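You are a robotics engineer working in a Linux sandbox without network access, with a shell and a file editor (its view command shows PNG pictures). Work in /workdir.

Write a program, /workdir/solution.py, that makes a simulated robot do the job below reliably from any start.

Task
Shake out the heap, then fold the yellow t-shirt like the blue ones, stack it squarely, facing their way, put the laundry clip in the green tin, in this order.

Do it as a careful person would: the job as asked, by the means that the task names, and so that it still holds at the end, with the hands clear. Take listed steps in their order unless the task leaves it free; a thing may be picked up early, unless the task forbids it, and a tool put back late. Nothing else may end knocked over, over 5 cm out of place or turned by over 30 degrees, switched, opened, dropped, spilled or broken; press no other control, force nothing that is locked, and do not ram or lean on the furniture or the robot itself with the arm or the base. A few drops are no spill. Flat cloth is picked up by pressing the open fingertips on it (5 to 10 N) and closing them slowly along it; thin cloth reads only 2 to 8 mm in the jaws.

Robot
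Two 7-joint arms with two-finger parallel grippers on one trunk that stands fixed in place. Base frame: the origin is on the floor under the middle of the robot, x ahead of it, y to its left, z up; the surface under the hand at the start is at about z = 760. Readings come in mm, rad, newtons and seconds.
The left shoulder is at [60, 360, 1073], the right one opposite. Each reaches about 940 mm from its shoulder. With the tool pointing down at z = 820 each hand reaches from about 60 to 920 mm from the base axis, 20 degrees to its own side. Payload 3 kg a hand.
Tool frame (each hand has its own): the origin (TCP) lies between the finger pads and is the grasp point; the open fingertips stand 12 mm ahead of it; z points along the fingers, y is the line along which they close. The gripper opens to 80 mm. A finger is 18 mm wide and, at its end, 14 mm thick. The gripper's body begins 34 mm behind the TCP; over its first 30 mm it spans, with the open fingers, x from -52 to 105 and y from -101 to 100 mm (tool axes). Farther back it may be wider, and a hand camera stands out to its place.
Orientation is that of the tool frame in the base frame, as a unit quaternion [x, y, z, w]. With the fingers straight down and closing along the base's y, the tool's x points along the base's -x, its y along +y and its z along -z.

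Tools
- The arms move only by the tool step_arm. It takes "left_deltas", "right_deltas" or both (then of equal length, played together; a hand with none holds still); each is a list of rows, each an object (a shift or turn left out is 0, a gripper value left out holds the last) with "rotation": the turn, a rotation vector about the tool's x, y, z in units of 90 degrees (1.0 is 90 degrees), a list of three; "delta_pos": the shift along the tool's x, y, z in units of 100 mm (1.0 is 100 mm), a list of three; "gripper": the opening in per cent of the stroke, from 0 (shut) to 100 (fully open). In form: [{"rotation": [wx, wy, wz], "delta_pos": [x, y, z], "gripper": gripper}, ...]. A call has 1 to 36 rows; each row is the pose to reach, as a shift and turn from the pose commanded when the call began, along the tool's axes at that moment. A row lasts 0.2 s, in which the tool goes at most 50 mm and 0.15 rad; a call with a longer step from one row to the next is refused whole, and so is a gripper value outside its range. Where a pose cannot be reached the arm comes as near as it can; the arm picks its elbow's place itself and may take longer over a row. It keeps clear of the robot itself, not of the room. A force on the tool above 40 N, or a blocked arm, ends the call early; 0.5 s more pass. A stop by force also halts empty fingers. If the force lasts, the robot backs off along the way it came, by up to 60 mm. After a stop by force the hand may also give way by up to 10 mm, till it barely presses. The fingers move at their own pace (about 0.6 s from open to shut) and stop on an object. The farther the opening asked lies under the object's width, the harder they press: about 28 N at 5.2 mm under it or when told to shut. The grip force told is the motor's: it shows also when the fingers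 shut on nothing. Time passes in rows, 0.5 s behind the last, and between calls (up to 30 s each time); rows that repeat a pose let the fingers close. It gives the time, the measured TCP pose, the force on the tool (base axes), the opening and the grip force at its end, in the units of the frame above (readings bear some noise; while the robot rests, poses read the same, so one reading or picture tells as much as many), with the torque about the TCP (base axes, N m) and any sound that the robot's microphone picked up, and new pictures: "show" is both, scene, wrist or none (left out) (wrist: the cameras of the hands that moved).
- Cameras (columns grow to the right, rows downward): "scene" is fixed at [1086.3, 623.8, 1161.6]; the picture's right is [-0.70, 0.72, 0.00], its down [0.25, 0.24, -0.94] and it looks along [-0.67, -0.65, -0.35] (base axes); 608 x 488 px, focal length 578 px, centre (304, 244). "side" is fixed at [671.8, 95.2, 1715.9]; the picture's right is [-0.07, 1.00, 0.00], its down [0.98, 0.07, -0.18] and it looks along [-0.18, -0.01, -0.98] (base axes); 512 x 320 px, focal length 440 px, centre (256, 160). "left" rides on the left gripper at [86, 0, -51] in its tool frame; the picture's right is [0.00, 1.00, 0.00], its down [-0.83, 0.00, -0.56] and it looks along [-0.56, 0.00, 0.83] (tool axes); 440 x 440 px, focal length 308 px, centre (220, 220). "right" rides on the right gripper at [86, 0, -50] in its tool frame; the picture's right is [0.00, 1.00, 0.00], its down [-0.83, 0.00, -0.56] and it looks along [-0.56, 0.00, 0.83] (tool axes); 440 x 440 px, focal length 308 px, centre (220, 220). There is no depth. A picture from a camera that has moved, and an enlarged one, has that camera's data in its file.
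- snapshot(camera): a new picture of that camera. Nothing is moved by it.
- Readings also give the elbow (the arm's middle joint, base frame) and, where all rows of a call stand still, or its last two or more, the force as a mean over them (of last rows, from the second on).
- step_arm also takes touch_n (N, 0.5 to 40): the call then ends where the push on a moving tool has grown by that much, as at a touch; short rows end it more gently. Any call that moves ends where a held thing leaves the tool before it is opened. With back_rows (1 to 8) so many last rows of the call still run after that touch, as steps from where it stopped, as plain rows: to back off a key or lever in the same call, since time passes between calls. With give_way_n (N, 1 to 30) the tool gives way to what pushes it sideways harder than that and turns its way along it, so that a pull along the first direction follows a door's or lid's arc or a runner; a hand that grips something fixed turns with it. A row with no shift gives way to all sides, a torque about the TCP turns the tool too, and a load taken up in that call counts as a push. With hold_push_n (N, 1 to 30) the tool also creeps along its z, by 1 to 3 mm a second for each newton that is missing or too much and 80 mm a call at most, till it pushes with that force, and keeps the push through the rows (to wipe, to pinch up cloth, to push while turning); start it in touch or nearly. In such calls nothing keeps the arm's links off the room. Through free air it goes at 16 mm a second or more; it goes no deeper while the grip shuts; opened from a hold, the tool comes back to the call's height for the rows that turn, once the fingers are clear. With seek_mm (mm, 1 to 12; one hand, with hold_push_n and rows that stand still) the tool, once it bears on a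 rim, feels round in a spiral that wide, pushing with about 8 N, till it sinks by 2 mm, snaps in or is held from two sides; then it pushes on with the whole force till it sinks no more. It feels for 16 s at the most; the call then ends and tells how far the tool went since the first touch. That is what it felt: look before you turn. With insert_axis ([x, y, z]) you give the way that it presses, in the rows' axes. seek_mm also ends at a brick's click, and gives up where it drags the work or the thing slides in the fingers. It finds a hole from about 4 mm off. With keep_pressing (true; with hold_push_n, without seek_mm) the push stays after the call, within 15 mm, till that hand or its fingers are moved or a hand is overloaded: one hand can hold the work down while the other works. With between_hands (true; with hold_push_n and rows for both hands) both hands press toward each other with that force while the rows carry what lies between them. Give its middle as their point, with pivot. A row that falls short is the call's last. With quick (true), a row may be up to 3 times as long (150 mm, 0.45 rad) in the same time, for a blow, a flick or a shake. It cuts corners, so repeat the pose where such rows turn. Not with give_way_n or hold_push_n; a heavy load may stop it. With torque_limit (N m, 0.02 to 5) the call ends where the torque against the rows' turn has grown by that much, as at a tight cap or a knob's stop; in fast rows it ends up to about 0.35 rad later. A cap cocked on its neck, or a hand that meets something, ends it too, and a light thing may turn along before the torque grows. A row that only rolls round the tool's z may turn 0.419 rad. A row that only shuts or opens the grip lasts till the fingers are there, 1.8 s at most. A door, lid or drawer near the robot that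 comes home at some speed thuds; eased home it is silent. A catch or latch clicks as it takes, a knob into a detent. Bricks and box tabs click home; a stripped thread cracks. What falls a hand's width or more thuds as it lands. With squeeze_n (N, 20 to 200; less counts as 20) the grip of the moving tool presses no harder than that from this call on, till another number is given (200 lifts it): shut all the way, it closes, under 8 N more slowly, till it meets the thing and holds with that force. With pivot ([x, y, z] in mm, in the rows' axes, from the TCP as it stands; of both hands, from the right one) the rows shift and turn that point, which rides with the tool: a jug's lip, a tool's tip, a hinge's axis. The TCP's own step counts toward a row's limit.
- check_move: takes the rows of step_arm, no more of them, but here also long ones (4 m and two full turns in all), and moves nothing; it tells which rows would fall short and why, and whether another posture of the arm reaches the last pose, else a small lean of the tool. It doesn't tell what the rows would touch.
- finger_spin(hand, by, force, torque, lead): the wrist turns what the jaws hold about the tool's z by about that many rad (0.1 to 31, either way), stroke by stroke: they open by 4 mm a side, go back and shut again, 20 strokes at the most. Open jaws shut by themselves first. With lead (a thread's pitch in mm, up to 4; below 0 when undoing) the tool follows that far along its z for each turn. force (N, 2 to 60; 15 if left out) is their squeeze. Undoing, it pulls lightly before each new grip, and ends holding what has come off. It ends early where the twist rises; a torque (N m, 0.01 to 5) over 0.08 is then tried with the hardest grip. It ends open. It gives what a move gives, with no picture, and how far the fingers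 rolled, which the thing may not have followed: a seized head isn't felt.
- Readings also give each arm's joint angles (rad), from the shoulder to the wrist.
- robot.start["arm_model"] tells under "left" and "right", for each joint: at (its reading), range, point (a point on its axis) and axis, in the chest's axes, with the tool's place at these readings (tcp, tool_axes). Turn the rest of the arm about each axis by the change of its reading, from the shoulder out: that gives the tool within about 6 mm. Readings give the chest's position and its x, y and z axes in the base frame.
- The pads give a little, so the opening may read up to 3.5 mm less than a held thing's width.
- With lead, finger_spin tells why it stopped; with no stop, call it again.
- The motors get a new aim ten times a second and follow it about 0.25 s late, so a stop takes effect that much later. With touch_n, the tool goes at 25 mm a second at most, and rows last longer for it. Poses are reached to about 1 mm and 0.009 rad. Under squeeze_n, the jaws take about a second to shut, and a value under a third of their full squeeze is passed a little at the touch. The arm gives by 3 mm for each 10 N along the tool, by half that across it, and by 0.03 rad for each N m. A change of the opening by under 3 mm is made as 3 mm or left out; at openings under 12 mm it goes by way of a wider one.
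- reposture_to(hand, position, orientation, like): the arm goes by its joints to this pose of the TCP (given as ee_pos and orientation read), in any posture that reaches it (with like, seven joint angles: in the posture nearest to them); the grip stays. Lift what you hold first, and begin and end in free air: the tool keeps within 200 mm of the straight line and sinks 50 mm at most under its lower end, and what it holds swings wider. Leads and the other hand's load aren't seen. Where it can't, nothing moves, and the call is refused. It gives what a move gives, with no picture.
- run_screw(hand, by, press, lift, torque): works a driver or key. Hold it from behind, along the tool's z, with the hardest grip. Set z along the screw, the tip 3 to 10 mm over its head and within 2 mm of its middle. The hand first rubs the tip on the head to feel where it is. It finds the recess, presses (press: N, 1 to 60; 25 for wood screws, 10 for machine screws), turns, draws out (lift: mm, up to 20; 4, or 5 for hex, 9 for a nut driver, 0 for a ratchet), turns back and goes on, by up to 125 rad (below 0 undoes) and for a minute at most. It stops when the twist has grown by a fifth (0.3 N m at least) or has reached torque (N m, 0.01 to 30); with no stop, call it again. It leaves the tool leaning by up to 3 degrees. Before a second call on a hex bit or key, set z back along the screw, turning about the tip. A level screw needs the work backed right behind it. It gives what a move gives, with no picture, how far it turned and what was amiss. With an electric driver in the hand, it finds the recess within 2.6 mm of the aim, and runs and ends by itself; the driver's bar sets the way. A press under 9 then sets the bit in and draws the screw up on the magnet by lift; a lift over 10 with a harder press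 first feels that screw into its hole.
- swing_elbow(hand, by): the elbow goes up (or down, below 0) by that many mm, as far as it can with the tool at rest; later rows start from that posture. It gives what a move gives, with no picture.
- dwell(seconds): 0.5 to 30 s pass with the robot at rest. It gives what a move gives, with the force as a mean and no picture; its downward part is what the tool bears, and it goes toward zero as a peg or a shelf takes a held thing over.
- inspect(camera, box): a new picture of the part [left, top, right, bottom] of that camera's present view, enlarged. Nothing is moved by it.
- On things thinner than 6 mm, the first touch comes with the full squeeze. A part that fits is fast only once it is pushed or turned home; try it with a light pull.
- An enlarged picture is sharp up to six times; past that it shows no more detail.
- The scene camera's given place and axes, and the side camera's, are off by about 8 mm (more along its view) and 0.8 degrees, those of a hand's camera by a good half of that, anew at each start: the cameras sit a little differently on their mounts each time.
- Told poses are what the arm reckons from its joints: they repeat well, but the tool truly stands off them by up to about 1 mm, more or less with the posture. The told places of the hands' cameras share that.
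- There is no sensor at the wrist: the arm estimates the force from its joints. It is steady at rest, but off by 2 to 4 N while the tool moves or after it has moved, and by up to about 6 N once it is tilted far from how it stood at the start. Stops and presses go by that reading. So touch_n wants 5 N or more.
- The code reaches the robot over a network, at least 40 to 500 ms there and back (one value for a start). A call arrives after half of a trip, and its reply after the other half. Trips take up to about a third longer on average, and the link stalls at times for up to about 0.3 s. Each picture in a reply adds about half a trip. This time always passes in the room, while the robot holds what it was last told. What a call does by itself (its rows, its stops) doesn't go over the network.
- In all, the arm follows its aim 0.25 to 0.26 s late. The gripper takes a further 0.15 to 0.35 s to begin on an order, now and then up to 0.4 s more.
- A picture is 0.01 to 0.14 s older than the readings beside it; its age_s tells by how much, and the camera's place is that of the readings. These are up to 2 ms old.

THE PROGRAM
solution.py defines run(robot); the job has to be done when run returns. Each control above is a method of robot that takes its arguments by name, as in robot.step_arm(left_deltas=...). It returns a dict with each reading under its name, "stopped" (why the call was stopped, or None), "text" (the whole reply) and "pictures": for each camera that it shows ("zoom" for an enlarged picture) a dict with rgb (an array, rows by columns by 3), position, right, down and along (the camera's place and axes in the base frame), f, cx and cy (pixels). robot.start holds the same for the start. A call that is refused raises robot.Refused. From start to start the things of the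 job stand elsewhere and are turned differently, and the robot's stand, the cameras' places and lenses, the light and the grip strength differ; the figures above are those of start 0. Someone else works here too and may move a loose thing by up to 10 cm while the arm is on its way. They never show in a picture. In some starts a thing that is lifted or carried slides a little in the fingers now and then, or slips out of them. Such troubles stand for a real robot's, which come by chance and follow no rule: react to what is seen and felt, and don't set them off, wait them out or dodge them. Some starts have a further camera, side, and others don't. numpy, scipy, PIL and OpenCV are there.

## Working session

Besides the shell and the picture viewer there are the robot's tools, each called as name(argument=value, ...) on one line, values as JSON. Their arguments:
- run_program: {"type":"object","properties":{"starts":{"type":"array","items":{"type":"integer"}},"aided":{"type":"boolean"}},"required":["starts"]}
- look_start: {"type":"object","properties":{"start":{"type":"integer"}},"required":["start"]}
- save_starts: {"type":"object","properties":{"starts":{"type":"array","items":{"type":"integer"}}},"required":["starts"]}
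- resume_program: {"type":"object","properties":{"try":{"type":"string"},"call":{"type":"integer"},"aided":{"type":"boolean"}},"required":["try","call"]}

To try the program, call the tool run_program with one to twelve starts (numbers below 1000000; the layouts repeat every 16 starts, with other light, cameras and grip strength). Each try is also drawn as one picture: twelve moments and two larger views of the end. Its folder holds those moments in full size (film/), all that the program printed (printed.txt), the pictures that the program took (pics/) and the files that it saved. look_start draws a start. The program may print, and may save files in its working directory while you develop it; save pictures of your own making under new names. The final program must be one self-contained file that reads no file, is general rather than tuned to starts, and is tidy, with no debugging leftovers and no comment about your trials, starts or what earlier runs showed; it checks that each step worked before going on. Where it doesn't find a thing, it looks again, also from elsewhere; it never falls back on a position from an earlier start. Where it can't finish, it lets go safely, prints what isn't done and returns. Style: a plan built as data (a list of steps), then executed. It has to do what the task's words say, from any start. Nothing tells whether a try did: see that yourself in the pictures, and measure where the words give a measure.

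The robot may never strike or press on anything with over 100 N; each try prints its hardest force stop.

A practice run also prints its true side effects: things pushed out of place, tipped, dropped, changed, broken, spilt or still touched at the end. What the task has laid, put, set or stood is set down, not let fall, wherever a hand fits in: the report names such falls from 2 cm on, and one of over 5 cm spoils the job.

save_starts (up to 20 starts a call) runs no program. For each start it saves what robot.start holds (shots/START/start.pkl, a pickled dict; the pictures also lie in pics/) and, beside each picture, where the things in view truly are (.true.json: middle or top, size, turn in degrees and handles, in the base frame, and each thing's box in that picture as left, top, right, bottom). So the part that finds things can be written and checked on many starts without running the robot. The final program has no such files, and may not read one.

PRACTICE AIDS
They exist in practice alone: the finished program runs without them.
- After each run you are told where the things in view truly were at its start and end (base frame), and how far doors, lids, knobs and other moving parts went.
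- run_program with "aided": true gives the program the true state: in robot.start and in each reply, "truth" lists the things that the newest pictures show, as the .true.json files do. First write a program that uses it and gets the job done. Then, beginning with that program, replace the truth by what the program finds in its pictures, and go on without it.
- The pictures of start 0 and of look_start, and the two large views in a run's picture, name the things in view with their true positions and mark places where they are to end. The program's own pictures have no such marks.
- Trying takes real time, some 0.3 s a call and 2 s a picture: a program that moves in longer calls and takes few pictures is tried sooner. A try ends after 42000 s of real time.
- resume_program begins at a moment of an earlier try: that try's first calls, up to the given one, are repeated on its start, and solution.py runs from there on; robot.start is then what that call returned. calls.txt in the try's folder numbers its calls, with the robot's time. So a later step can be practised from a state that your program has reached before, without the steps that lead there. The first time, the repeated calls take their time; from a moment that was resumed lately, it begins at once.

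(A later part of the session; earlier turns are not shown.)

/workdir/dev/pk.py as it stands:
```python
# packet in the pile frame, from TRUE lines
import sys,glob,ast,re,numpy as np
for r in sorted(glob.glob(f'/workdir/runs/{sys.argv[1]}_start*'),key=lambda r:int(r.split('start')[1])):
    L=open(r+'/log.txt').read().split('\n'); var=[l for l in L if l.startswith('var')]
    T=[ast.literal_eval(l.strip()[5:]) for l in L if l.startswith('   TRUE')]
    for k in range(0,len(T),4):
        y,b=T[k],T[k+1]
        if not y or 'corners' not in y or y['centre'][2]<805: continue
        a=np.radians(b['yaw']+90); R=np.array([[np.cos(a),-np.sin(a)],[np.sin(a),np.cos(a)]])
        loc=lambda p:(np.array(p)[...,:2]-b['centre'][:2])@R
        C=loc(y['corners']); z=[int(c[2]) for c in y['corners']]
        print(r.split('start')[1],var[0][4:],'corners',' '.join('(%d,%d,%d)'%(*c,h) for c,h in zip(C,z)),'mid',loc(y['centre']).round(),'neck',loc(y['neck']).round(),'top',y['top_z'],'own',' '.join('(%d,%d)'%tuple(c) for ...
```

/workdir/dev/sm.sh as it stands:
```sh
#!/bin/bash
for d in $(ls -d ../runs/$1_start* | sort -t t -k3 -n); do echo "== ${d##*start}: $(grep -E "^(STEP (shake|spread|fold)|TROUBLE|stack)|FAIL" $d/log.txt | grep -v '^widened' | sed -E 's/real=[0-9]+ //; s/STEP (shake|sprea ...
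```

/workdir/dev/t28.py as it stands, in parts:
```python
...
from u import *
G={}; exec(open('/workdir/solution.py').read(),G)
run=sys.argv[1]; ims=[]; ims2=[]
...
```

run_program(starts=[50,52,54,55,56,57,58,61,17,19,27,30], aided=true)

```text
start 50: the program ran to its end; ended at 210 s after 85 calls; force stops 0; side effects: tee tray was pushed out of place; tee tin was pushed out of place; picture: runs/027_start50/film.png
truly, at the start (base frame, mm): yellow t-shirt middle [703.0, 97.0, 793.0], its own corners (two of the hem, then the upper outer ends) [[765.0, 97.0, 762.0], [710.0, 90.0, 761.0], [671.0, 191.0, 761.0], [746.0, 25.0, 761.0]], the middle of its top edge [614.0, 117.0, 762.0], 20% lying open; laundry clip middle [600.0, 375.0, 768.0], turned 159.0 degrees; tee tin top [632.0, 501.0, 764.0], turned -82.0 degrees; green tin middle [632.0, 501.0, 775.0], turned -82.0 degrees; shallow wicker basket middle [689.0, -286.0, 790.0], turned -87.0 degrees
truly, at the end (base frame, mm): yellow t-shirt middle [698.0, 260.0, 819.0], its own corners (two of the hem, then the upper outer ends) [[767.0, 259.0, 807.0], [785.0, 233.0, 819.0], [724.0, 297.0, 823.0], [724.0, 213.0, 807.0]], the middle of its top edge [806.0, 273.0, 807.0], 27% lying open; laundry clip middle [642.0, 713.0, 768.0], turned 177.0 degrees; tee tin top [625.0, 580.0, 764.0], turned -81.0 degrees; folded blue t-shirt middle [703.0, 266.0, 795.0], turned -78.0 degrees; folded blue t-shirt middle [706.0, 265.0, 774.0], turned -81.0 degrees; flat wooden tray middle [688.0, 259.0, 764.0], turned -80.0 degrees; shallow wicker basket middle [687.0, -291.0, 790.0], turned -88.0 degrees; cup of rice middle [940.0, -30.0, 786.0], turned 0.0 degrees
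cut short

start 52: the program ran to its end; ended at 214 s after 87 calls; force stops 0; side effects: tee tin was pushed out of place; tee tray was pushed out of place; picture: runs/027_start52/film.png
truly, at the start (base frame, mm): yellow t-shirt middle [703.0, 147.0, 793.0], its own corners (two of the hem, then the upper outer ends) [[765.0, 147.0, 762.0], [710.0, 140.0, 761.0], [671.0, 241.0, 761.0], [746.0, 75.0, 761.0]], the middle of its top edge [614.0, 167.0, 762.0], 20% lying open; laundry clip middle [599.0, 377.0, 768.0], turned 18.0 degrees; tee tin top [625.0, 527.0, 764.0], turned -99.0 degrees; green tin middle [625.0, 527.0, 775.0], turned -99.0 degrees; shallow wicker basket middle [681.0, -227.0, 790.0], turned -90.0 degrees; cup of rice middle [940.0, 20.0, 786.0], turned 0.0 degrees; walnut middle [898.0, -109.0, 783.0], turned -150.0 degrees; walnut middle [898.0, -151.0, 783.0], turned -30.0 degrees
truly, at the end (base frame, mm): yellow t-shirt middle [672.0, 310.0, 819.0], its own corners (two of the hem, then the upper outer ends) [[738.0, 297.0, 807.0], [789.0, 293.0, 807.0], [697.0, 335.0, 814.0], [678.0, 274.0, 806.0]], the middle of its top edge [780.0, 328.0, 811.0], 26% lying open; laundry clip middle [624.0, 763.0, 768.0], turned 3.0 degrees; tee tin top [636.0, 634.0, 764.0], turned -98.0 degrees; folded blue t-shirt middle [686.0, 314.0, 795.0], turned -79.0 degrees; folded blue t-shirt middle [693.0, 314.0, 774.0], turned -81.0 degrees; flat wooden tray middle [672.0, 306.0, 764.0], turned -80.0 degrees; shallow wicker basket middle [681.0, -230.0, 790.0], turned -91.0 degrees; cup of rice middle [940.0, 20.0, 786.0], turned 0.0 degrees
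truly, parts that move: nutcracker lever turns from -7 (shut) to 100 (open) degrees: 100 at the start, 100 to 100 on the way, 100 at the end
cut short

start 54: the program ran to its end; ended at 303 s after 109 calls; force stops 0; side effects: tee tray was pushed out of place; tee tin was pushed out of place; picture: runs/027_start54/film.png
truly, at the start (base frame, mm): yellow t-shirt middle [707.0, -97.0, 793.0], its own corners (two of the hem, then the upper outer ends) [[645.0, -97.0, 762.0], [700.0, -90.0, 761.0], [739.0, -191.0, 761.0], [664.0, -25.0, 761.0]], the middle of its top edge [796.0, -117.0, 762.0], 19% lying open; laundry clip middle [628.0, 133.0, 768.0], turned 81.0 degrees; tee tin top [626.0, 349.0, 764.0], turned -83.0 degrees; green tin middle [626.0, 349.0, 775.0], turned -83.0 degrees; cup of rice middle [940.0, -230.0, 786.0], turned 0.0 degrees; walnut middle [898.0, -359.0, 783.0], turned -150.0 degrees; shallow wicker basket middle [691.0, -488.0, 790.0], turned -90.0 degrees; folded blue t-shirt middle [840.0, 168.0, 795.0], turned -98.0 degrees; nut bowl middle [910.0, -380.0, 781.0], turned 0.0 degrees; walnut middle [898.0, -401.0, 783.0], turned -30.0 degrees; walnut middle [934.0, -380.0, 783.0], turned 90.0 degrees; folded blue t-shirt middle [849.0, 153.0, 774.0], turned -101.0 degrees; flat wooden tray middle [846.0, 164.0, 764.0], turned -99.0 degrees
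truly, at the end (base frame, mm): yellow t-shirt middle [705.0, 244.0, 818.0], its own corners (two of the hem, then the upper outer ends) [[783.0, 241.0, 807.0], [801.0, 233.0, 807.0], [730.0, 268.0, 815.0], [709.0, 192.0, 806.0]], the middle of its top edge [817.0, 253.0, 808.0], 26% lying open; laundry clip middle [643.0, 659.0, 768.0], turned 177.0 degrees; folded blue t-shirt middle [713.0, 250.0, 795.0], turned -83.0 degrees; folded blue t-shirt middle [718.0, 248.0, 774.0], turned -85.0 degrees; flat wooden tray middle [694.0, 247.0, 764.0], turned -85.0 degrees; green tin middle [619.0, 529.0, 775.0], turned -83.0 degrees
cut short

start 55: the program ran to its end; ended at 203 s after 91 calls; force stops 0; side effects: tee tin was pushed out of place; tee tray was pushed out of place; picture: runs/027_start55/film.png
truly, at the start (base frame, mm): yellow t-shirt middle [703.0, 97.0, 793.0], its own corners (two of the hem, then the upper outer ends) [[765.0, 97.0, 762.0], [710.0, 90.0, 761.0], [671.0, 191.0, 761.0], [746.0, 25.0, 761.0]], the middle of its top edge [614.0, 117.0, 762.0], 20% lying open; laundry clip middle [608.0, 394.0, 768.0], turned -72.0 degrees; tee tin top [640.0, 515.0, 764.0], turned -86.0 degrees; green tin middle [640.0, 515.0, 775.0], turned -86.0 degrees; folded blue t-shirt middle [851.0, 383.0, 795.0], turned -100.0 degrees; folded blue t-shirt middle [859.0, 369.0, 774.0], turned -103.0 degrees; flat wooden tray middle [857.0, 379.0, 764.0], turned -101.0 degrees
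truly, at the end (base frame, mm): yellow t-shirt middle [696.0, 242.0, 818.0], its own corners (two of the hem, then the upper outer ends) [[775.0, 251.0, 807.0], [802.0, 230.0, 807.0], [721.0, 265.0, 815.0], [702.0, 196.0, 806.0]], the middle of its top edge [805.0, 260.0, 816.0], 27% lying open; laundry clip middle [645.0, 712.0, 768.0], turned 4.0 degrees; tee tin top [638.0, 582.0, 764.0], turned -86.0 degrees; folded blue t-shirt middle [704.0, 249.0, 795.0], turned -80.0 degrees; folded blue t-shirt middle [707.0, 249.0, 774.0], turned -82.0 degrees; flat wooden tray middle [690.0, 243.0, 764.0], turned -80.0 degrees; shallow wicker basket middle [685.0, -292.0, 790.0], turned -87.0 degrees; cup of rice middle [940.0, -30.0, 786.0], turned 0.0 degrees
cut short

start 56: the program ran to its end; ended at 200 s after 85 calls; force stops 0; side effects: tee tray was pushed out of place; tee tin was pushed out of place; picture: runs/027_start56/film.png
truly, at the start (base frame, mm): yellow t-shirt middle [703.0, -3.0, 793.0], its own corners (two of the hem, then the upper outer ends) [[765.0, -3.0, 762.0], [710.0, -10.0, 761.0], [671.0, 91.0, 761.0], [746.0, -75.0, 761.0]], the middle of its top edge [614.0, 17.0, 762.0], 20% lying open; laundry clip middle [635.0, 252.0, 768.0], turned -72.0 degrees; tee tin top [620.0, 398.0, 764.0], turned -93.0 degrees; green tin middle [620.0, 398.0, 775.0], turned -93.0 degrees; folded blue t-shirt middle [836.0, 279.0, 795.0], turned -92.0 degrees
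truly, at the end (base frame, mm): yellow t-shirt middle [697.0, 241.0, 820.0], its own corners (two of the hem, then the upper outer ends) [[785.0, 253.0, 807.0], [768.0, 252.0, 820.0], [742.0, 258.0, 822.0], [684.0, 210.0, 806.0]], the middle of its top edge [804.0, 262.0, 812.0], 25% lying open; laundry clip middle [638.0, 660.0, 768.0], turned 4.0 degrees; tee tin top [622.0, 531.0, 764.0], turned -90.0 degrees; folded blue t-shirt middle [706.0, 249.0, 795.0], turned -82.0 degrees; folded blue t-shirt middle [709.0, 247.0, 774.0], turned -85.0 degrees; flat wooden tray middle [689.0, 244.0, 764.0], turned -83.0 degrees; shallow wicker basket middle [686.0, -345.0, 790.0], turned -91.0 degrees; green tin middle [622.0, 531.0, 775.0], turned -90.0 degrees
cut short

start 57: the program ran to its end; ended at 250 s after 92 calls; force stops 0; side effects: tee tin was pushed out of place; tee tray was pushed out of place; picture: runs/027_start57/film.png
truly, at the start (base frame, mm): yellow t-shirt middle [703.0, -103.0, 793.0], its own corners (two of the hem, then the upper outer ends) [[765.0, -103.0, 762.0], [710.0, -110.0, 761.0], [671.0, -9.0, 761.0], [746.0, -175.0, 761.0]], the middle of its top edge [614.0, -83.0, 762.0], 20% lying open; laundry clip middle [600.0, 187.0, 768.0], turned -81.0 degrees; tee tin top [621.0, 321.0, 764.0], turned -96.0 degrees; green tin middle [621.0, 321.0, 775.0], turned -96.0 degrees
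truly, at the end (base frame, mm): yellow t-shirt middle [688.0, 245.0, 817.0], its own corners (two of the hem, then the upper outer ends) [[763.0, 241.0, 807.0], [782.0, 241.0, 807.0], [715.0, 274.0, 815.0], [694.0, 197.0, 807.0]], the middle of its top edge [802.0, 254.0, 809.0], 28% lying open; laundry clip middle [630.0, 658.0, 768.0], turned 3.0 degrees; folded blue t-shirt middle [697.0, 249.0, 795.0], turned -80.0 degrees; folded blue t-shirt middle [704.0, 249.0, 774.0], turned -83.0 degrees; flat wooden tray middle [680.0, 245.0, 764.0], turned -82.0 degrees; shallow wicker basket middle [694.0, -465.0, 790.0], turned -87.0 degrees; green tin middle [631.0, 530.0, 775.0], turned -95.0 degrees
truly, parts that move: nutcracker lever turns from -7 (shut) to 100 (open) degrees: 100 at the start, 100 to 100 on the way, 100 at the end
cut short

start 58: the program ran to its end; ended at 215 s after 86 calls; force stops 0; side effects: tee tray was pushed out of place; tee tin was pushed out of place; picture: runs/027_start58/film.png
truly, at the start (base frame, mm): yellow t-shirt middle [707.0, 103.0, 793.0], its own corners (two of the hem, then the upper outer ends) [[645.0, 103.0, 762.0], [700.0, 110.0, 761.0], [739.0, 9.0, 761.0], [664.0, 175.0, 761.0]], the middle of its top edge [796.0, 83.0, 762.0], 19% lying open; laundry clip middle [642.0, 338.0, 768.0], turned -153.0 degrees; tee tin top [630.0, 487.0, 764.0], turned -84.0 degrees; shallow wicker basket middle [691.0, -242.0, 790.0], turned -85.0 degrees; green tin middle [630.0, 487.0, 775.0], turned -84.0 degrees; cup of rice middle [940.0, -30.0, 786.0], turned 0.0 degrees; walnut middle [898.0, -159.0, 783.0], turned -150.0 degrees; walnut middle [898.0, -201.0, 783.0], turned -30.0 degrees
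truly, at the end (base frame, mm): yellow t-shirt middle [684.0, 298.0, 820.0], its own corners (two of the hem, then the upper outer ends) [[763.0, 320.0, 807.0], [780.0, 309.0, 807.0], [725.0, 333.0, 814.0], [675.0, 260.0, 806.0]], the middle of its top edge [792.0, 319.0, 813.0], 26% lying open; laundry clip middle [637.0, 705.0, 768.0], turned -180.0 degrees; tee tin top [625.0, 577.0, 764.0], turned -85.0 degrees; folded blue t-shirt middle [690.0, 300.0, 795.0], turned -78.0 degrees; folded blue t-shirt middle [698.0, 300.0, 774.0], turned -81.0 degrees; flat wooden tray middle [680.0, 294.0, 764.0], turned -80.0 degrees; shallow wicker basket middle [687.0, -256.0, 790.0], turned -87.0 degrees; green tin middle [625.0, 577.0, 775.0], turned -85.0 degrees
truly, parts that move: nutcracker lever turns from -7 (shut) to 100 (open) degrees: 100 at the start, 100 to 100 on the way, 100 at the end
cut short

start 61: the program ran to its end; ended at 228 s after 86 calls; force stops 0; side effects: tee tray was pushed out of place; picture: runs/027_start61/film.png
truly, at the start (base frame, mm): yellow t-shirt middle [703.0, 97.0, 793.0], its own corners (two of the hem, then the upper outer ends) [[765.0, 97.0, 762.0], [710.0, 90.0, 761.0], [671.0, 191.0, 761.0], [746.0, 25.0, 761.0]], the middle of its top edge [614.0, 117.0, 762.0], 20% lying open; laundry clip middle [641.0, 361.0, 768.0], turned 75.0 degrees; tee tin top [619.0, 523.0, 764.0], turned -82.0 degrees; green tin middle [619.0, 523.0, 775.0], turned -82.0 degrees; shallow wicker basket middle [686.0, -258.0, 790.0], turned -90.0 degrees
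truly, at the end (base frame, mm): yellow t-shirt middle [693.0, 295.0, 819.0], its own corners (two of the hem, then the upper outer ends) [[786.0, 298.0, 807.0], [778.0, 294.0, 817.0], [717.0, 332.0, 816.0], [686.0, 262.0, 807.0]], the middle of its top edge [806.0, 316.0, 813.0], 27% lying open; laundry clip middle [636.0, 700.0, 768.0], turned 177.0 degrees; tee tin top [616.0, 568.0, 764.0], turned -82.0 degrees; folded blue t-shirt middle [694.0, 295.0, 795.0], turned -79.0 degrees; folded blue t-shirt middle [701.0, 295.0, 774.0], turned -81.0 degrees; flat wooden tray middle [683.0, 290.0, 764.0], turned -80.0 degrees; shallow wicker basket middle [686.0, -258.0, 790.0], turned -90.0 degrees; green tin middle [616.0, 568.0, 775.0], turned -82.0 degrees
truly, parts that move: wire bail turns from 0 (shut) to 115 (open) degrees: 0 at the start, 0 to 0 on the way, 0 at the end; nutcracker lever turns from -7 (shut) to 100 (open) degrees: 100 at the start, 100 to 100 on the way, 100 at the end
cut short

start 17: the program ran to its end; ended at 216 s after 92 calls; force stops 0; side effects: tee tin was pushed out of place; tee tray was pushed out of place; picture: runs/027_start17/film.png
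truly, at the start (base frame, mm): yellow t-shirt middle [707.0, 103.0, 793.0], its own corners (two of the hem, then the upper outer ends) [[645.0, 103.0, 762.0], [700.0, 110.0, 761.0], [739.0, 9.0, 761.0], [664.0, 175.0, 761.0]], the middle of its top edge [796.0, 83.0, 762.0], 19% lying open; laundry clip middle [634.0, 349.0, 768.0], turned 124.0 degrees; tee tin top [623.0, 522.0, 764.0], turned -101.0 degrees; shallow wicker basket middle [684.0, -263.0, 790.0], turned -92.0 degrees; cup of rice middle [940.0, -30.0, 786.0], turned 0.0 degrees; green tin middle [623.0, 522.0, 775.0], turned -101.0 degrees; walnut middle [898.0, -159.0, 783.0], turned -150.0 degrees; walnut middle [898.0, -201.0, 783.0], turned -30.0 degrees; nut bowl middle [910.0, -180.0, 781.0], turned 0.0 degrees
truly, at the end (base frame, mm): yellow t-shirt middle [678.0, 340.0, 818.0], its own corners (two of the hem, then the upper outer ends) [[753.0, 346.0, 807.0], [763.0, 351.0, 808.0], [708.0, 379.0, 817.0], [688.0, 305.0, 806.0]], the middle of its top edge [797.0, 357.0, 814.0], 27% lying open; laundry clip middle [630.0, 749.0, 768.0], turned 177.0 degrees; tee tin top [633.0, 618.0, 764.0], turned -100.0 degrees; folded blue t-shirt middle [688.0, 344.0, 795.0], turned -80.0 degrees; folded blue t-shirt middle [693.0, 344.0, 774.0], turned -82.0 degrees; flat wooden tray middle [672.0, 338.0, 764.0], turned -80.0 degrees; shallow wicker basket middle [684.0, -263.0, 790.0], turned -92.0 degrees; green tin middle [633.0, 618.0, 775.0], turned -100.0 degrees
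truly, parts that move: nutcracker lever turns from -7 (shut) to 100 (open) degrees: 100 at the start, 100 to 100 on the way, 100 at the end
cut short

start 19: the program ran to its end; ended at 217 s after 86 calls; force stops 0; side effects: tee tray was pushed out of place; picture: runs/027_start19/film.png
truly, at the start (base frame, mm): yellow t-shirt middle [703.0, 97.0, 793.0], its own corners (two of the hem, then the upper outer ends) [[765.0, 97.0, 762.0], [710.0, 90.0, 761.0], [671.0, 191.0, 761.0], [746.0, 25.0, 761.0]], the middle of its top edge [614.0, 117.0, 762.0], 20% lying open; laundry clip middle [633.0, 417.0, 768.0], turned -175.0 degrees; tee tin top [644.0, 549.0, 764.0], turned -97.0 degrees; green tin middle [644.0, 549.0, 775.0], turned -97.0 degrees
truly, at the end (base frame, mm): yellow t-shirt middle [693.0, 260.0, 820.0], its own corners (two of the hem, then the upper outer ends) [[768.0, 264.0, 807.0], [794.0, 267.0, 807.0], [712.0, 269.0, 815.0], [696.0, 231.0, 806.0]], the middle of its top edge [801.0, 281.0, 818.0], 25% lying open; laundry clip middle [638.0, 713.0, 768.0], turned -177.0 degrees; tee tin top [646.0, 584.0, 764.0], turned -97.0 degrees; folded blue t-shirt middle [700.0, 264.0, 795.0], turned -79.0 degrees; folded blue t-shirt middle [705.0, 264.0, 774.0], turned -82.0 degrees; flat wooden tray middle [686.0, 257.0, 764.0], turned -80.0 degrees; shallow wicker basket middle [684.0, -270.0, 790.0], turned -92.0 degrees; cup of rice middle [940.0, -30.0, 786.0], turned 0.0 degrees
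truly, parts that move: nutcracker lever turns from -7 (shut) to 100 (open) degrees: 100 at the start, 100 to 100 on the way, 100 at the end
cut short

start 27: the program ran to its end; ended at 216 s after 85 calls; force stops 0; side effects: tee tray was pushed out of place; tee tin was pushed out of place; picture: runs/027_start27/film.png
truly, at the start (base frame, mm): yellow t-shirt middle [703.0, -3.0, 793.0], its own corners (two of the hem, then the upper outer ends) [[765.0, -3.0, 762.0], [710.0, -10.0, 761.0], [671.0, 91.0, 761.0], [746.0, -75.0, 761.0]], the middle of its top edge [614.0, 17.0, 762.0], 20% lying open; laundry clip middle [649.0, 250.0, 768.0], turned -60.0 degrees; tee tin top [636.0, 411.0, 764.0], turned -86.0 degrees; green tin middle [636.0, 411.0, 775.0], turned -86.0 degrees; folded blue t-shirt middle [834.0, 318.0, 795.0], turned -84.0 degrees; folded blue t-shirt middle [848.0, 315.0, 774.0], turned -87.0 degrees; flat wooden tray middle [841.0, 316.0, 764.0], turned -86.0 degrees
truly, at the end (base frame, mm): yellow t-shirt middle [694.0, 252.0, 818.0], its own corners (two of the hem, then the upper outer ends) [[779.0, 257.0, 807.0], [786.0, 255.0, 809.0], [725.0, 279.0, 814.0], [706.0, 204.0, 806.0]], the middle of its top edge [806.0, 264.0, 808.0], 27% lying open; laundry clip middle [641.0, 661.0, 768.0], turned 3.0 degrees; tee tin top [632.0, 531.0, 764.0], turned -86.0 degrees; folded blue t-shirt middle [700.0, 257.0, 795.0], turned -79.0 degrees; folded blue t-shirt middle [707.0, 256.0, 774.0], turned -82.0 degrees; flat wooden tray middle [688.0, 250.0, 764.0], turned -80.0 degrees; shallow wicker basket middle [700.0, -382.0, 790.0], turned -90.0 degrees; green tin middle [632.0, 531.0, 775.0], turned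 -86.0 degrees
truly, parts that move: nutcracker lever turns from -7 (shut) to 100 (open) degrees: 100 at the start, 100 to 100 on the way, 100 at the end
cut short

start 30: the program ran to its end; ended at 195 s after 84 calls; force stops 0; side effects: tee tray was pushed out of place; tee tin was pushed out of place; picture: runs/027_start30/film.png
truly, at the start (base frame, mm): yellow t-shirt middle [703.0, -3.0, 793.0], its own corners (two of the hem, then the upper outer ends) [[765.0, -3.0, 762.0], [710.0, -10.0, 761.0], [671.0, 91.0, 761.0], [746.0, -75.0, 761.0]], the middle of its top edge [614.0, 17.0, 762.0], 20% lying open; laundry clip middle [624.0, 270.0, 768.0], turned 92.0 degrees; tee tin top [619.0, 437.0, 764.0], turned -88.0 degrees; green tin middle [619.0, 437.0, 775.0], turned -88.0 degrees; folded blue t-shirt middle [835.0, 322.0, 795.0], turned -84.0 degrees; shallow wicker basket middle [694.0, -363.0, 790.0], turned -86.0 degrees; folded blue t-shirt middle [849.0, 319.0, 774.0], turned -87.0 degrees; flat wooden tray middle [842.0, 320.0, 764.0], turned -85.0 degrees; cup of rice middle [940.0, -130.0, 786.0], turned 0.0 degrees
truly, at the end (base frame, mm): yellow t-shirt middle [675.0, 243.0, 817.0], its own corners (two of the hem, then the upper outer ends) [[741.0, 244.0, 807.0], [788.0, 244.0, 807.0], [700.0, 274.0, 816.0], [676.0, 203.0, 806.0]], the middle of its top edge [787.0, 256.0, 812.0], 28% lying open; laundry clip middle [628.0, 659.0, 768.0], turned -179.0 degrees; tee tin top [618.0, 531.0, 764.0], turned -88.0 degrees; folded blue t-shirt middle [691.0, 246.0, 795.0], turned -78.0 degrees; folded blue t-shirt middle [695.0, 246.0, 774.0], turned -81.0 degrees; flat wooden tray middle [678.0, 240.0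, 764.0], turned -80.0 degrees; shallow wicker basket middle [694.0, -363.0, 790.0], turned -86.0 degrees; green tin middle [618.0, 531.0, 775.0], turned -88.0 degrees
truly, parts that move: nutcracker lever turns from -7 (shut) to 100 (open) degrees: 100 at the start, 100 to 100 on the way, 100 at the end
cut short
```

```bash
cd /workdir/dev && ./sm.sh 027 | cut -c1-420; python3 pk.py 027 | awk 'NR%2==0'; python3 t31.py 027; sed -i "s#/workdir/solution.py#/workdir/dev/final_026.py#" t28.py; python3 t28.py 027
```

```text
== 17: #shake|#spread|# across|# onto the pile|stack [-7.1  0.3  3.6 -4.8] size [222.4 174.6] [10.7 -5.1] fill 0.927 (([ 14.9,-11.4]),-2)|stack [-4.6 -0.8  2.  -5.1] size [218.4 175.4] [ 6.7 -4.3] fill 0.941 (([16.5,-9.9]),0)|
== 19: #shake|#spread|# across|# onto the pile|stack [4.9 0.  4.  4.2] size [211.6 184.4] [-0.8  4.1] fill 0.885 (([11.9,-6.4]),2)|! ignored the shirt does not lie squarely on the pile|stack [ 6.4 -1.5  2.4  3.8] size [208.4 185.5] [-4.   5.2] fill 0.893 (([13.9,-6.8]),2)|! ignored the shirt does not lie squarely on the pile|
== 27: #shake|#spread|# across|# onto the pile|stack [ 0.3 -2.1  6.3 -2.6] size [214.  176.1] [ 6.  -0.4] fill 0.934 (([ 16.9,-10.3]),-1)|stack [-0.1 -2.8  5.6 -3.5] size [213.7 175.9] [ 5.6 -0.7] fill 0.935 (([ 14.9,-10. ]),-1)|
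== 30: #shake|#spread|# across|# onto the pile|stack [-10.2   2.7  -2.9   4.3] size [213.4 177.3] [7.3 1.6] fill 0.905 (([ 7.8,-9.8]),1)|stack [-9.4 -1.6 -3.7  3.9] size [211.8 181.2] [5.7 5.5] fill 0.908 (([  7.8,-10.8]),1)|
== 50: #shake|#spread|# across|# onto the pile|stack [1.8 1.8 1.5 0.1] size [207.9 174.6] [-0.3 -1.7] fill 0.920 (([18.2,-5.9]),-4)|stack [-0.5 -4.7  1.2  0.3] size [209.8 181.4] [1.6 5. ] fill 0.910 (([18.1,-6.8]),-5)|
== 52: #shake|#spread|# across|# onto the pile|stack [-12.9   1.2   0.   -4.3] size [223.6 173.8] [12.9 -5.5] fill 0.896 (([ 5.8,-8.2]),2)|! ignored the shirt does not lie squarely on the pile|stack [-11.8  -1.2  -1.2  -2.4] size [221.2 178.1] [10.6 -1.2] fill 0.899 (([ 4.3,-6.9]),1)|! ignored the shirt does not lie squarely on the pile|
== 54: ! clip|#shake|#spread|# across|# onto the pile|stack [ 3.   0.2 -0.3 -4.9] size [199.2 165.5] [-3.3 -5.1] fill 0.932 (([15. ,-6.7]),-3)|stack [ 2.7 -4.4 -0.8 -3.6] size [199.  171.4] [-3.5  0.9] fill 0.914 (([15. ,-6.1]),-3)|
== 55: ! clip|#shake|#spread|# across|# onto the pile|stack [ 0.6 -1.8  7.8  2.5] size [220.9 184.4] [7.2 4.3] fill 0.884 (([11.3,-8.5]),-2)|! ignored the shirt does not lie squarely on the pile|stack [-0.4 -8.6  5.   3. ] size [219.  191.7] [ 5.3 11.6] fill 0.887 (([11.3,-9.8]),-3)|! ignored the shirt does not lie squarely on the pile|
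== 56: #shake|#spread|# across|# onto the pile|stack [-4.4  3.2  4.8 -9.8] size [216.2 162.8] [  9.2 -13. ] fill 0.889 (([13.4,-6.9]),3)|! ignored the shirt does not lie squarely on the pile|stack [-1.8 -3.5  3.5 -6.6] size [212.4 172.7] [ 5.4 -3.1] fill 0.876 (([12.7,-8.7]),5)|! ignored the shirt does not lie squarely on the pile|
== 57: #shake|#spread|# across|# onto the pile|stack [-3.3  0.8  1.4  0.5] size [216.2 179.1] [ 4.8 -0.2] fill 0.921 (([16. ,-6.3]),-2)|stack [-2.3 -2.9  1.3  1.9] size [215.  184.2] [3.6 4.8] fill 0.919 (([15.9,-7.9]),-3)|
== 58: #shake|#spread|# across|# onto the pile|stack [3.  2.6 6.7 0.9] size [216.6 179.3] [ 3.6 -1.7] fill 0.913 (([13.6,-8. ]),3)|stack [3.8 1.2 4.3 1.3] size [213.4 181. ] [0.5 0.1] fill 0.931 (([13.1,-7.7]),5)|
== 61: #shake|#spread|# across|# onto the pile|stack [ 4.7  3.1 12.8 -0.4] size [217.3 173.8] [ 8.1 -3.5] fill 0.939 (([15.2,-1.9]),2)|stack [ 8.2 -2.  12.8  2.1] size [213.8 181.4] [4.6 4.1] fill 0.919 (([15.7,-1.8]),1)|
17 10287 corners (100,72,812) (-111,76,832) (-111,-86,821) (100,-91,811) mid [-11.  -2.] neck [110.  -6.] top 842.0 own (64,-9) (75,-6) (25,30) (-6,-38)
19 7804 corners (111,48,817) (-95,94,823) (-100,-85,824) (107,-75,812) mid [-8. -3.] neck [102.  -3.] top 850.0 own (66,-12) (92,-14) (12,2) (-10,-31)
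27 9495 corners (104,63,831) (-101,91,822) (-111,-82,819) (99,-89,825) mid [-7. -4.] neck [105. -13.] top 837.0 own (77,-15) (84,-18) (28,16) (-4,-53)
30 11405 corners (91,74,814) (-116,99,824) (-111,-77,823) (101,-80,818) mid [-16.   0.] neck [ 96. -10.] top 835.0 own (48,-12) (94,-22) (14,25) (-23,-38)
50 9988 corners (103,75,814) (-100,86,829) (-113,-73,821) (89,-99,829) mid [-6. -5.] neck [102. -15.] top 841.0 own (61,-20) (73,-49) (26,25) (9,-56)
52 10393 corners (88,73,817) (-116,87,824) (-108,-73,826) (93,-88,818) mid [-15.  -1.] neck [95. -4.] top 841.0 own (47,-26) (97,-40) (14,18) (-15,-37)
54 12729 corners (100,76,809) (-104,89,820) (-106,-77,824) (93,-92,819) mid [-9. -5.] neck [104. -10.] top 838.0 own (68,-17) (85,-27) (19,15) (-11,-57)
55 9968 corners (94,70,813) (-104,95,826) (-102,-85,816) (93,-89,827) mid [-9. -6.] neck [101.  -7.] top 841.0 own (70,-10) (93,-35) (19,12) (-11,-51)
56 9502 corners (89,69,813) (-100,76,826) (-108,-88,820) (95,-83,840) mid [-10.  -7.] neck [99. -1.] top 849.0 own (78,-7) (61,-5) (36,3) (-27,-35)
57 9584 corners (100,76,815) (-110,83,836) (-112,-81,823) (98,-82,835) mid [-10.  -2.] neck [104. -13.] top 839.0 own (63,-19) (82,-22) (22,21) (-11,-50)
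58 10680 corners (91,75,818) (-89,90,826) (-99,-79,824) (103,-90,820) mid [-6. -1.] neck [104.  -3.] top 850.0 own (75,4) (89,-9) (41,25) (-22,-36)
61 9569 corners (118,67,811) (-100,75,830) (-102,-66,824) (91,-90,828) mid [-1.  0.] neck [114.  -1.] top 843.0 own (90,-14) (82,-17) (29,31) (-14,-30)
027 17 fold -30 holds 142 -3 hem (174,79) (173,-166) grip 7.4 8.2 | hang (149,-14,239) (168,-16,78) (82,42,305) (108,-32,148) | (99,71) (-111,74) (-111,-84) (99,-90)
027 19 fold -20 holds 141 6 hem (172,99) (169,-115) grip 6.7 7.4 | hang (157,-7,250) (186,-15,75) (79,25,304) (98,-34,139) | (112,48) (-96,92) (-99,-82) (107,-74)
027 27 fold -28 holds 141 -7 hem (179,106) (175,-133) grip 7.1 6.8 | hang (165,-13,236) (177,-8,67) (88,29,305) (112,-29,143) | (106,63) (-101,90) (-110,-81) (99,-88)
027 30 fold -20 holds 142 0 hem (181,91) (196,-126) grip 6.7 6.5 | hang (140,-20,245) (192,-14,66) (65,16,299) (100,-25,148) | (91,73) (-116,99) (-110,-71) (102,-77)
027 50 fold -30 holds 143 0 hem (150,102) (151,-111) grip 8.4 8.6 | hang (145,-16,249) (162,-3,39) (90,9,306) (104,-35,137) | (102,75) (-99,86) (-112,-71) (91,-92)
027 52 fold -20 holds 142 6 hem (173,81) (189,-123) grip 6.5 6.1 | hang (138,-8,252) (192,-23,61) (70,37,303) (99,-37,149) | (88,72) (-117,83) (-104,-73) (94,-87)
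027 54 fold -22 holds 142 0 hem (174,90) (165,-132) grip 7.3 6.3 | hang (159,-1,247) (181,-5,63) (85,32,307) (104,-33,143) | (100,76) (-103,87) (-103,-77) (93,-90)
027 55 fold -22 holds 142 -2 hem (180,106) (198,-146) grip 7.5 7.1 | hang (158,-12,247) (191,-24,64) (82,14,306) (104,-35,142) | (98,66) (-104,95) (-101,-80) (95,-82)
027 56 fold -30 holds 143 -8 hem (190,112) (150,-128) grip 8.1 6.8 | hang (164,-15,227) (158,0,75) (62,22,302) (123,-27,141) | (93,66) (-102,73) (-108,-76) (96,-81)
027 57 fold -28 holds 143 -6 hem (175,89) (176,-133) grip 7.4 7.7 | hang (155,-20,240) (175,-15,73) (85,27,308) (104,-36,147) | (101,77) (-110,82) (-111,-78) (116,-62)
027 58 fold -22 holds 142 6 hem (179,73) (188,-165) grip 8.1 6.6 | hang (163,-9,228) (184,-18,77) (70,16,303) (123,-39,141) | (92,74) (-87,90) (-103,-71) (103,-89)
027 61 fold -30 holds 142 4 hem (192,81) (178,-153) grip 7.0 4.3 | hang (172,-24,238) (172,-14,72) (73,21,302) (112,-16,143) | (118,67) (-99,74) (-104,-65) (92,-86)
17 n 3 blue [-110.  107.  -92.   91.] yellow [-117.  112.  -94.   88.] beyond (near far right left) [ 7.  5.  2. -3.] size 229 x 182 vs 217 x 182 fill 0.91
19 n 3 blue [-108.  106.  -90.   91.] yellow [-105.  110.  -92.  101.] beyond (near far right left) [-3.  4.  2. 10.] size 215 x 193 vs 214 x 181 fill 0.84
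27 n 3 blue [-105.  105.  -88.   88.] yellow [-107.  112.  -92.   88.] beyond (near far right left) [ 2.  7.  4. -1.] size 219 x 180 vs 210 x 177 fill 0.91
30 n 3 blue [-106.  105.  -90.   90.] yellow [-119.  103.  -92.   96.] beyond (near far right left) [13. -2.  2.  6.] size 222 x 189 vs 211 x 180 fill 0.88
50 n 3 blue [-106.  105.  -89.   88.] yellow [-109.  108. -100.   91.] beyond (near far right left) [ 3.  3. 10.  2.] size 217 x 190 vs 210 x 178 fill 0.86
52 n 3 blue [-109.  108.  -92.   92.] yellow [-126.  110.  -95.   92.] beyond (near far right left) [17.  3.  3. -1.] size 236 x 186 vs 216 x 184 fill 0.86
54 n 3 blue [-103.  102.  -86.   85.] yellow [-102.  102.  -92.   84.] beyond (near far right left) [-1.  1.  6. -1.] size 205 x 176 vs 205 x 171 fill 0.89
55 n 3 blue [-108.  106.  -90.   89.] yellow [-110.  114. -100.   96.] beyond (near far right left) [ 2.  8. 10.  7.] size 223 x 196 vs 214 x 179 fill 0.85
56 n 3 blue [-106.  104.  -88.   88.] yellow [-110.  111.  -95.   86.] beyond (near far right left) [ 4.  7.  6. -2.] size 221 x 181 vs 210 x 177 fill 0.83
57 n 3 blue [-110.  107.  -91.   92.] yellow [-114.  111.  -96.   96.] beyond (near far right left) [4. 4. 5. 5.] size 225 x 192 vs 217 x 182 fill 0.89
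58 n 3 blue [-109.  108.  -92.   92.] yellow [-107.  114.  -92.   97.] beyond (near far right left) [-2.  6. -0.  6.] size 221 x 189 vs 217 x 183 fill 0.89
61 n 3 blue [-107.  106.  -89.   89.] yellow [-101.  121.  -94.   93.] beyond (near far right left) [-6. 15.  5.  4.] size 222 x 187 vs 213 x 178 fill 0.89
```

View /workdir/pics/a.png

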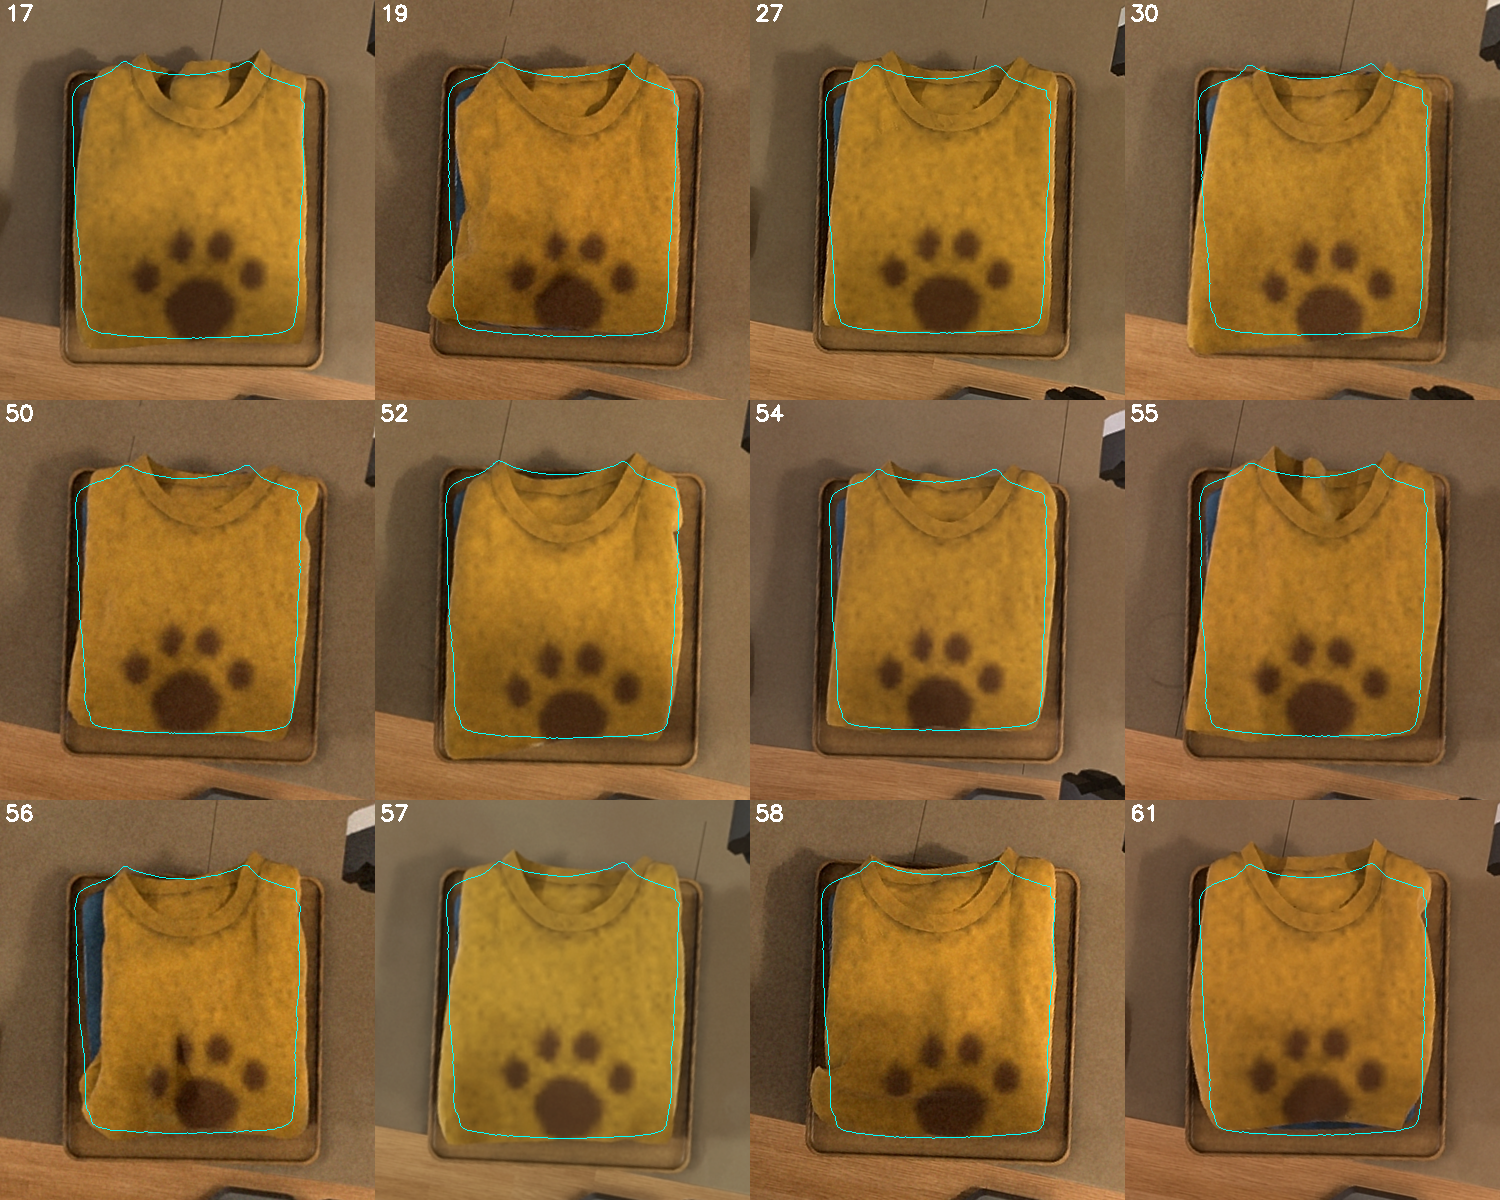

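```bash
cd /workdir; ls; ls dev | tr '\n' ' '; wc -l dev/f1.py dev/f2.py dev/f3.py; cat mk.sh
```

```text
__pycache__
dev
mk.sh
mont.py
pics
runs
shots
show.py
solution.py
start0
base.py dbg.py e1.py e10.py e11.py e12.py e2.py e24.py e25.py e26.py e27.py e3.py e4.py e5.py e6.py e7.py e8.py e9.py ed.py f1.py f1_023.py f1_024.py f1_025.py f1_026.py f2.py f2_024.py f2_025.py f2_026.py f3.py f3_017.py f3_022.py f3_023.py f3_024.py f3_025.py f3_026.py fake.py fake2.py fdbg.py final_026.py geo.py lg.py pk.py sm.sh t1.py t10.py t11.py t12.py t13.py t14.py t15.py t16.py t17.py t18.py t19.py t2.py t20.py t21.py t24.py t25.py t26.py t27.py t28.py t29.py t3.py t30.py t31.py t32.py t4.py t5.py t6.py t7.py t8.py t9.py tl.py u.py v.py vis.py x1.py x2.py x3.py x4.py x5.py x6.py   255 dev/f1.py
  294 dev/f2.py
  661 dev/f3.py
 1210 total
#!/bin/bash
# mk.sh dev | final
cd /workdir/dev
if [ "$1" = final ]; then cat f1.py f2.py f3.py | grep -v '#dbg' > /workdir/solution.py; else cat f1.py f2.py f3.py fdbg.py ${2:-} > /workdir/solution.py; fi
python3 -m py_compile /workdir/solution.py && echo built
```

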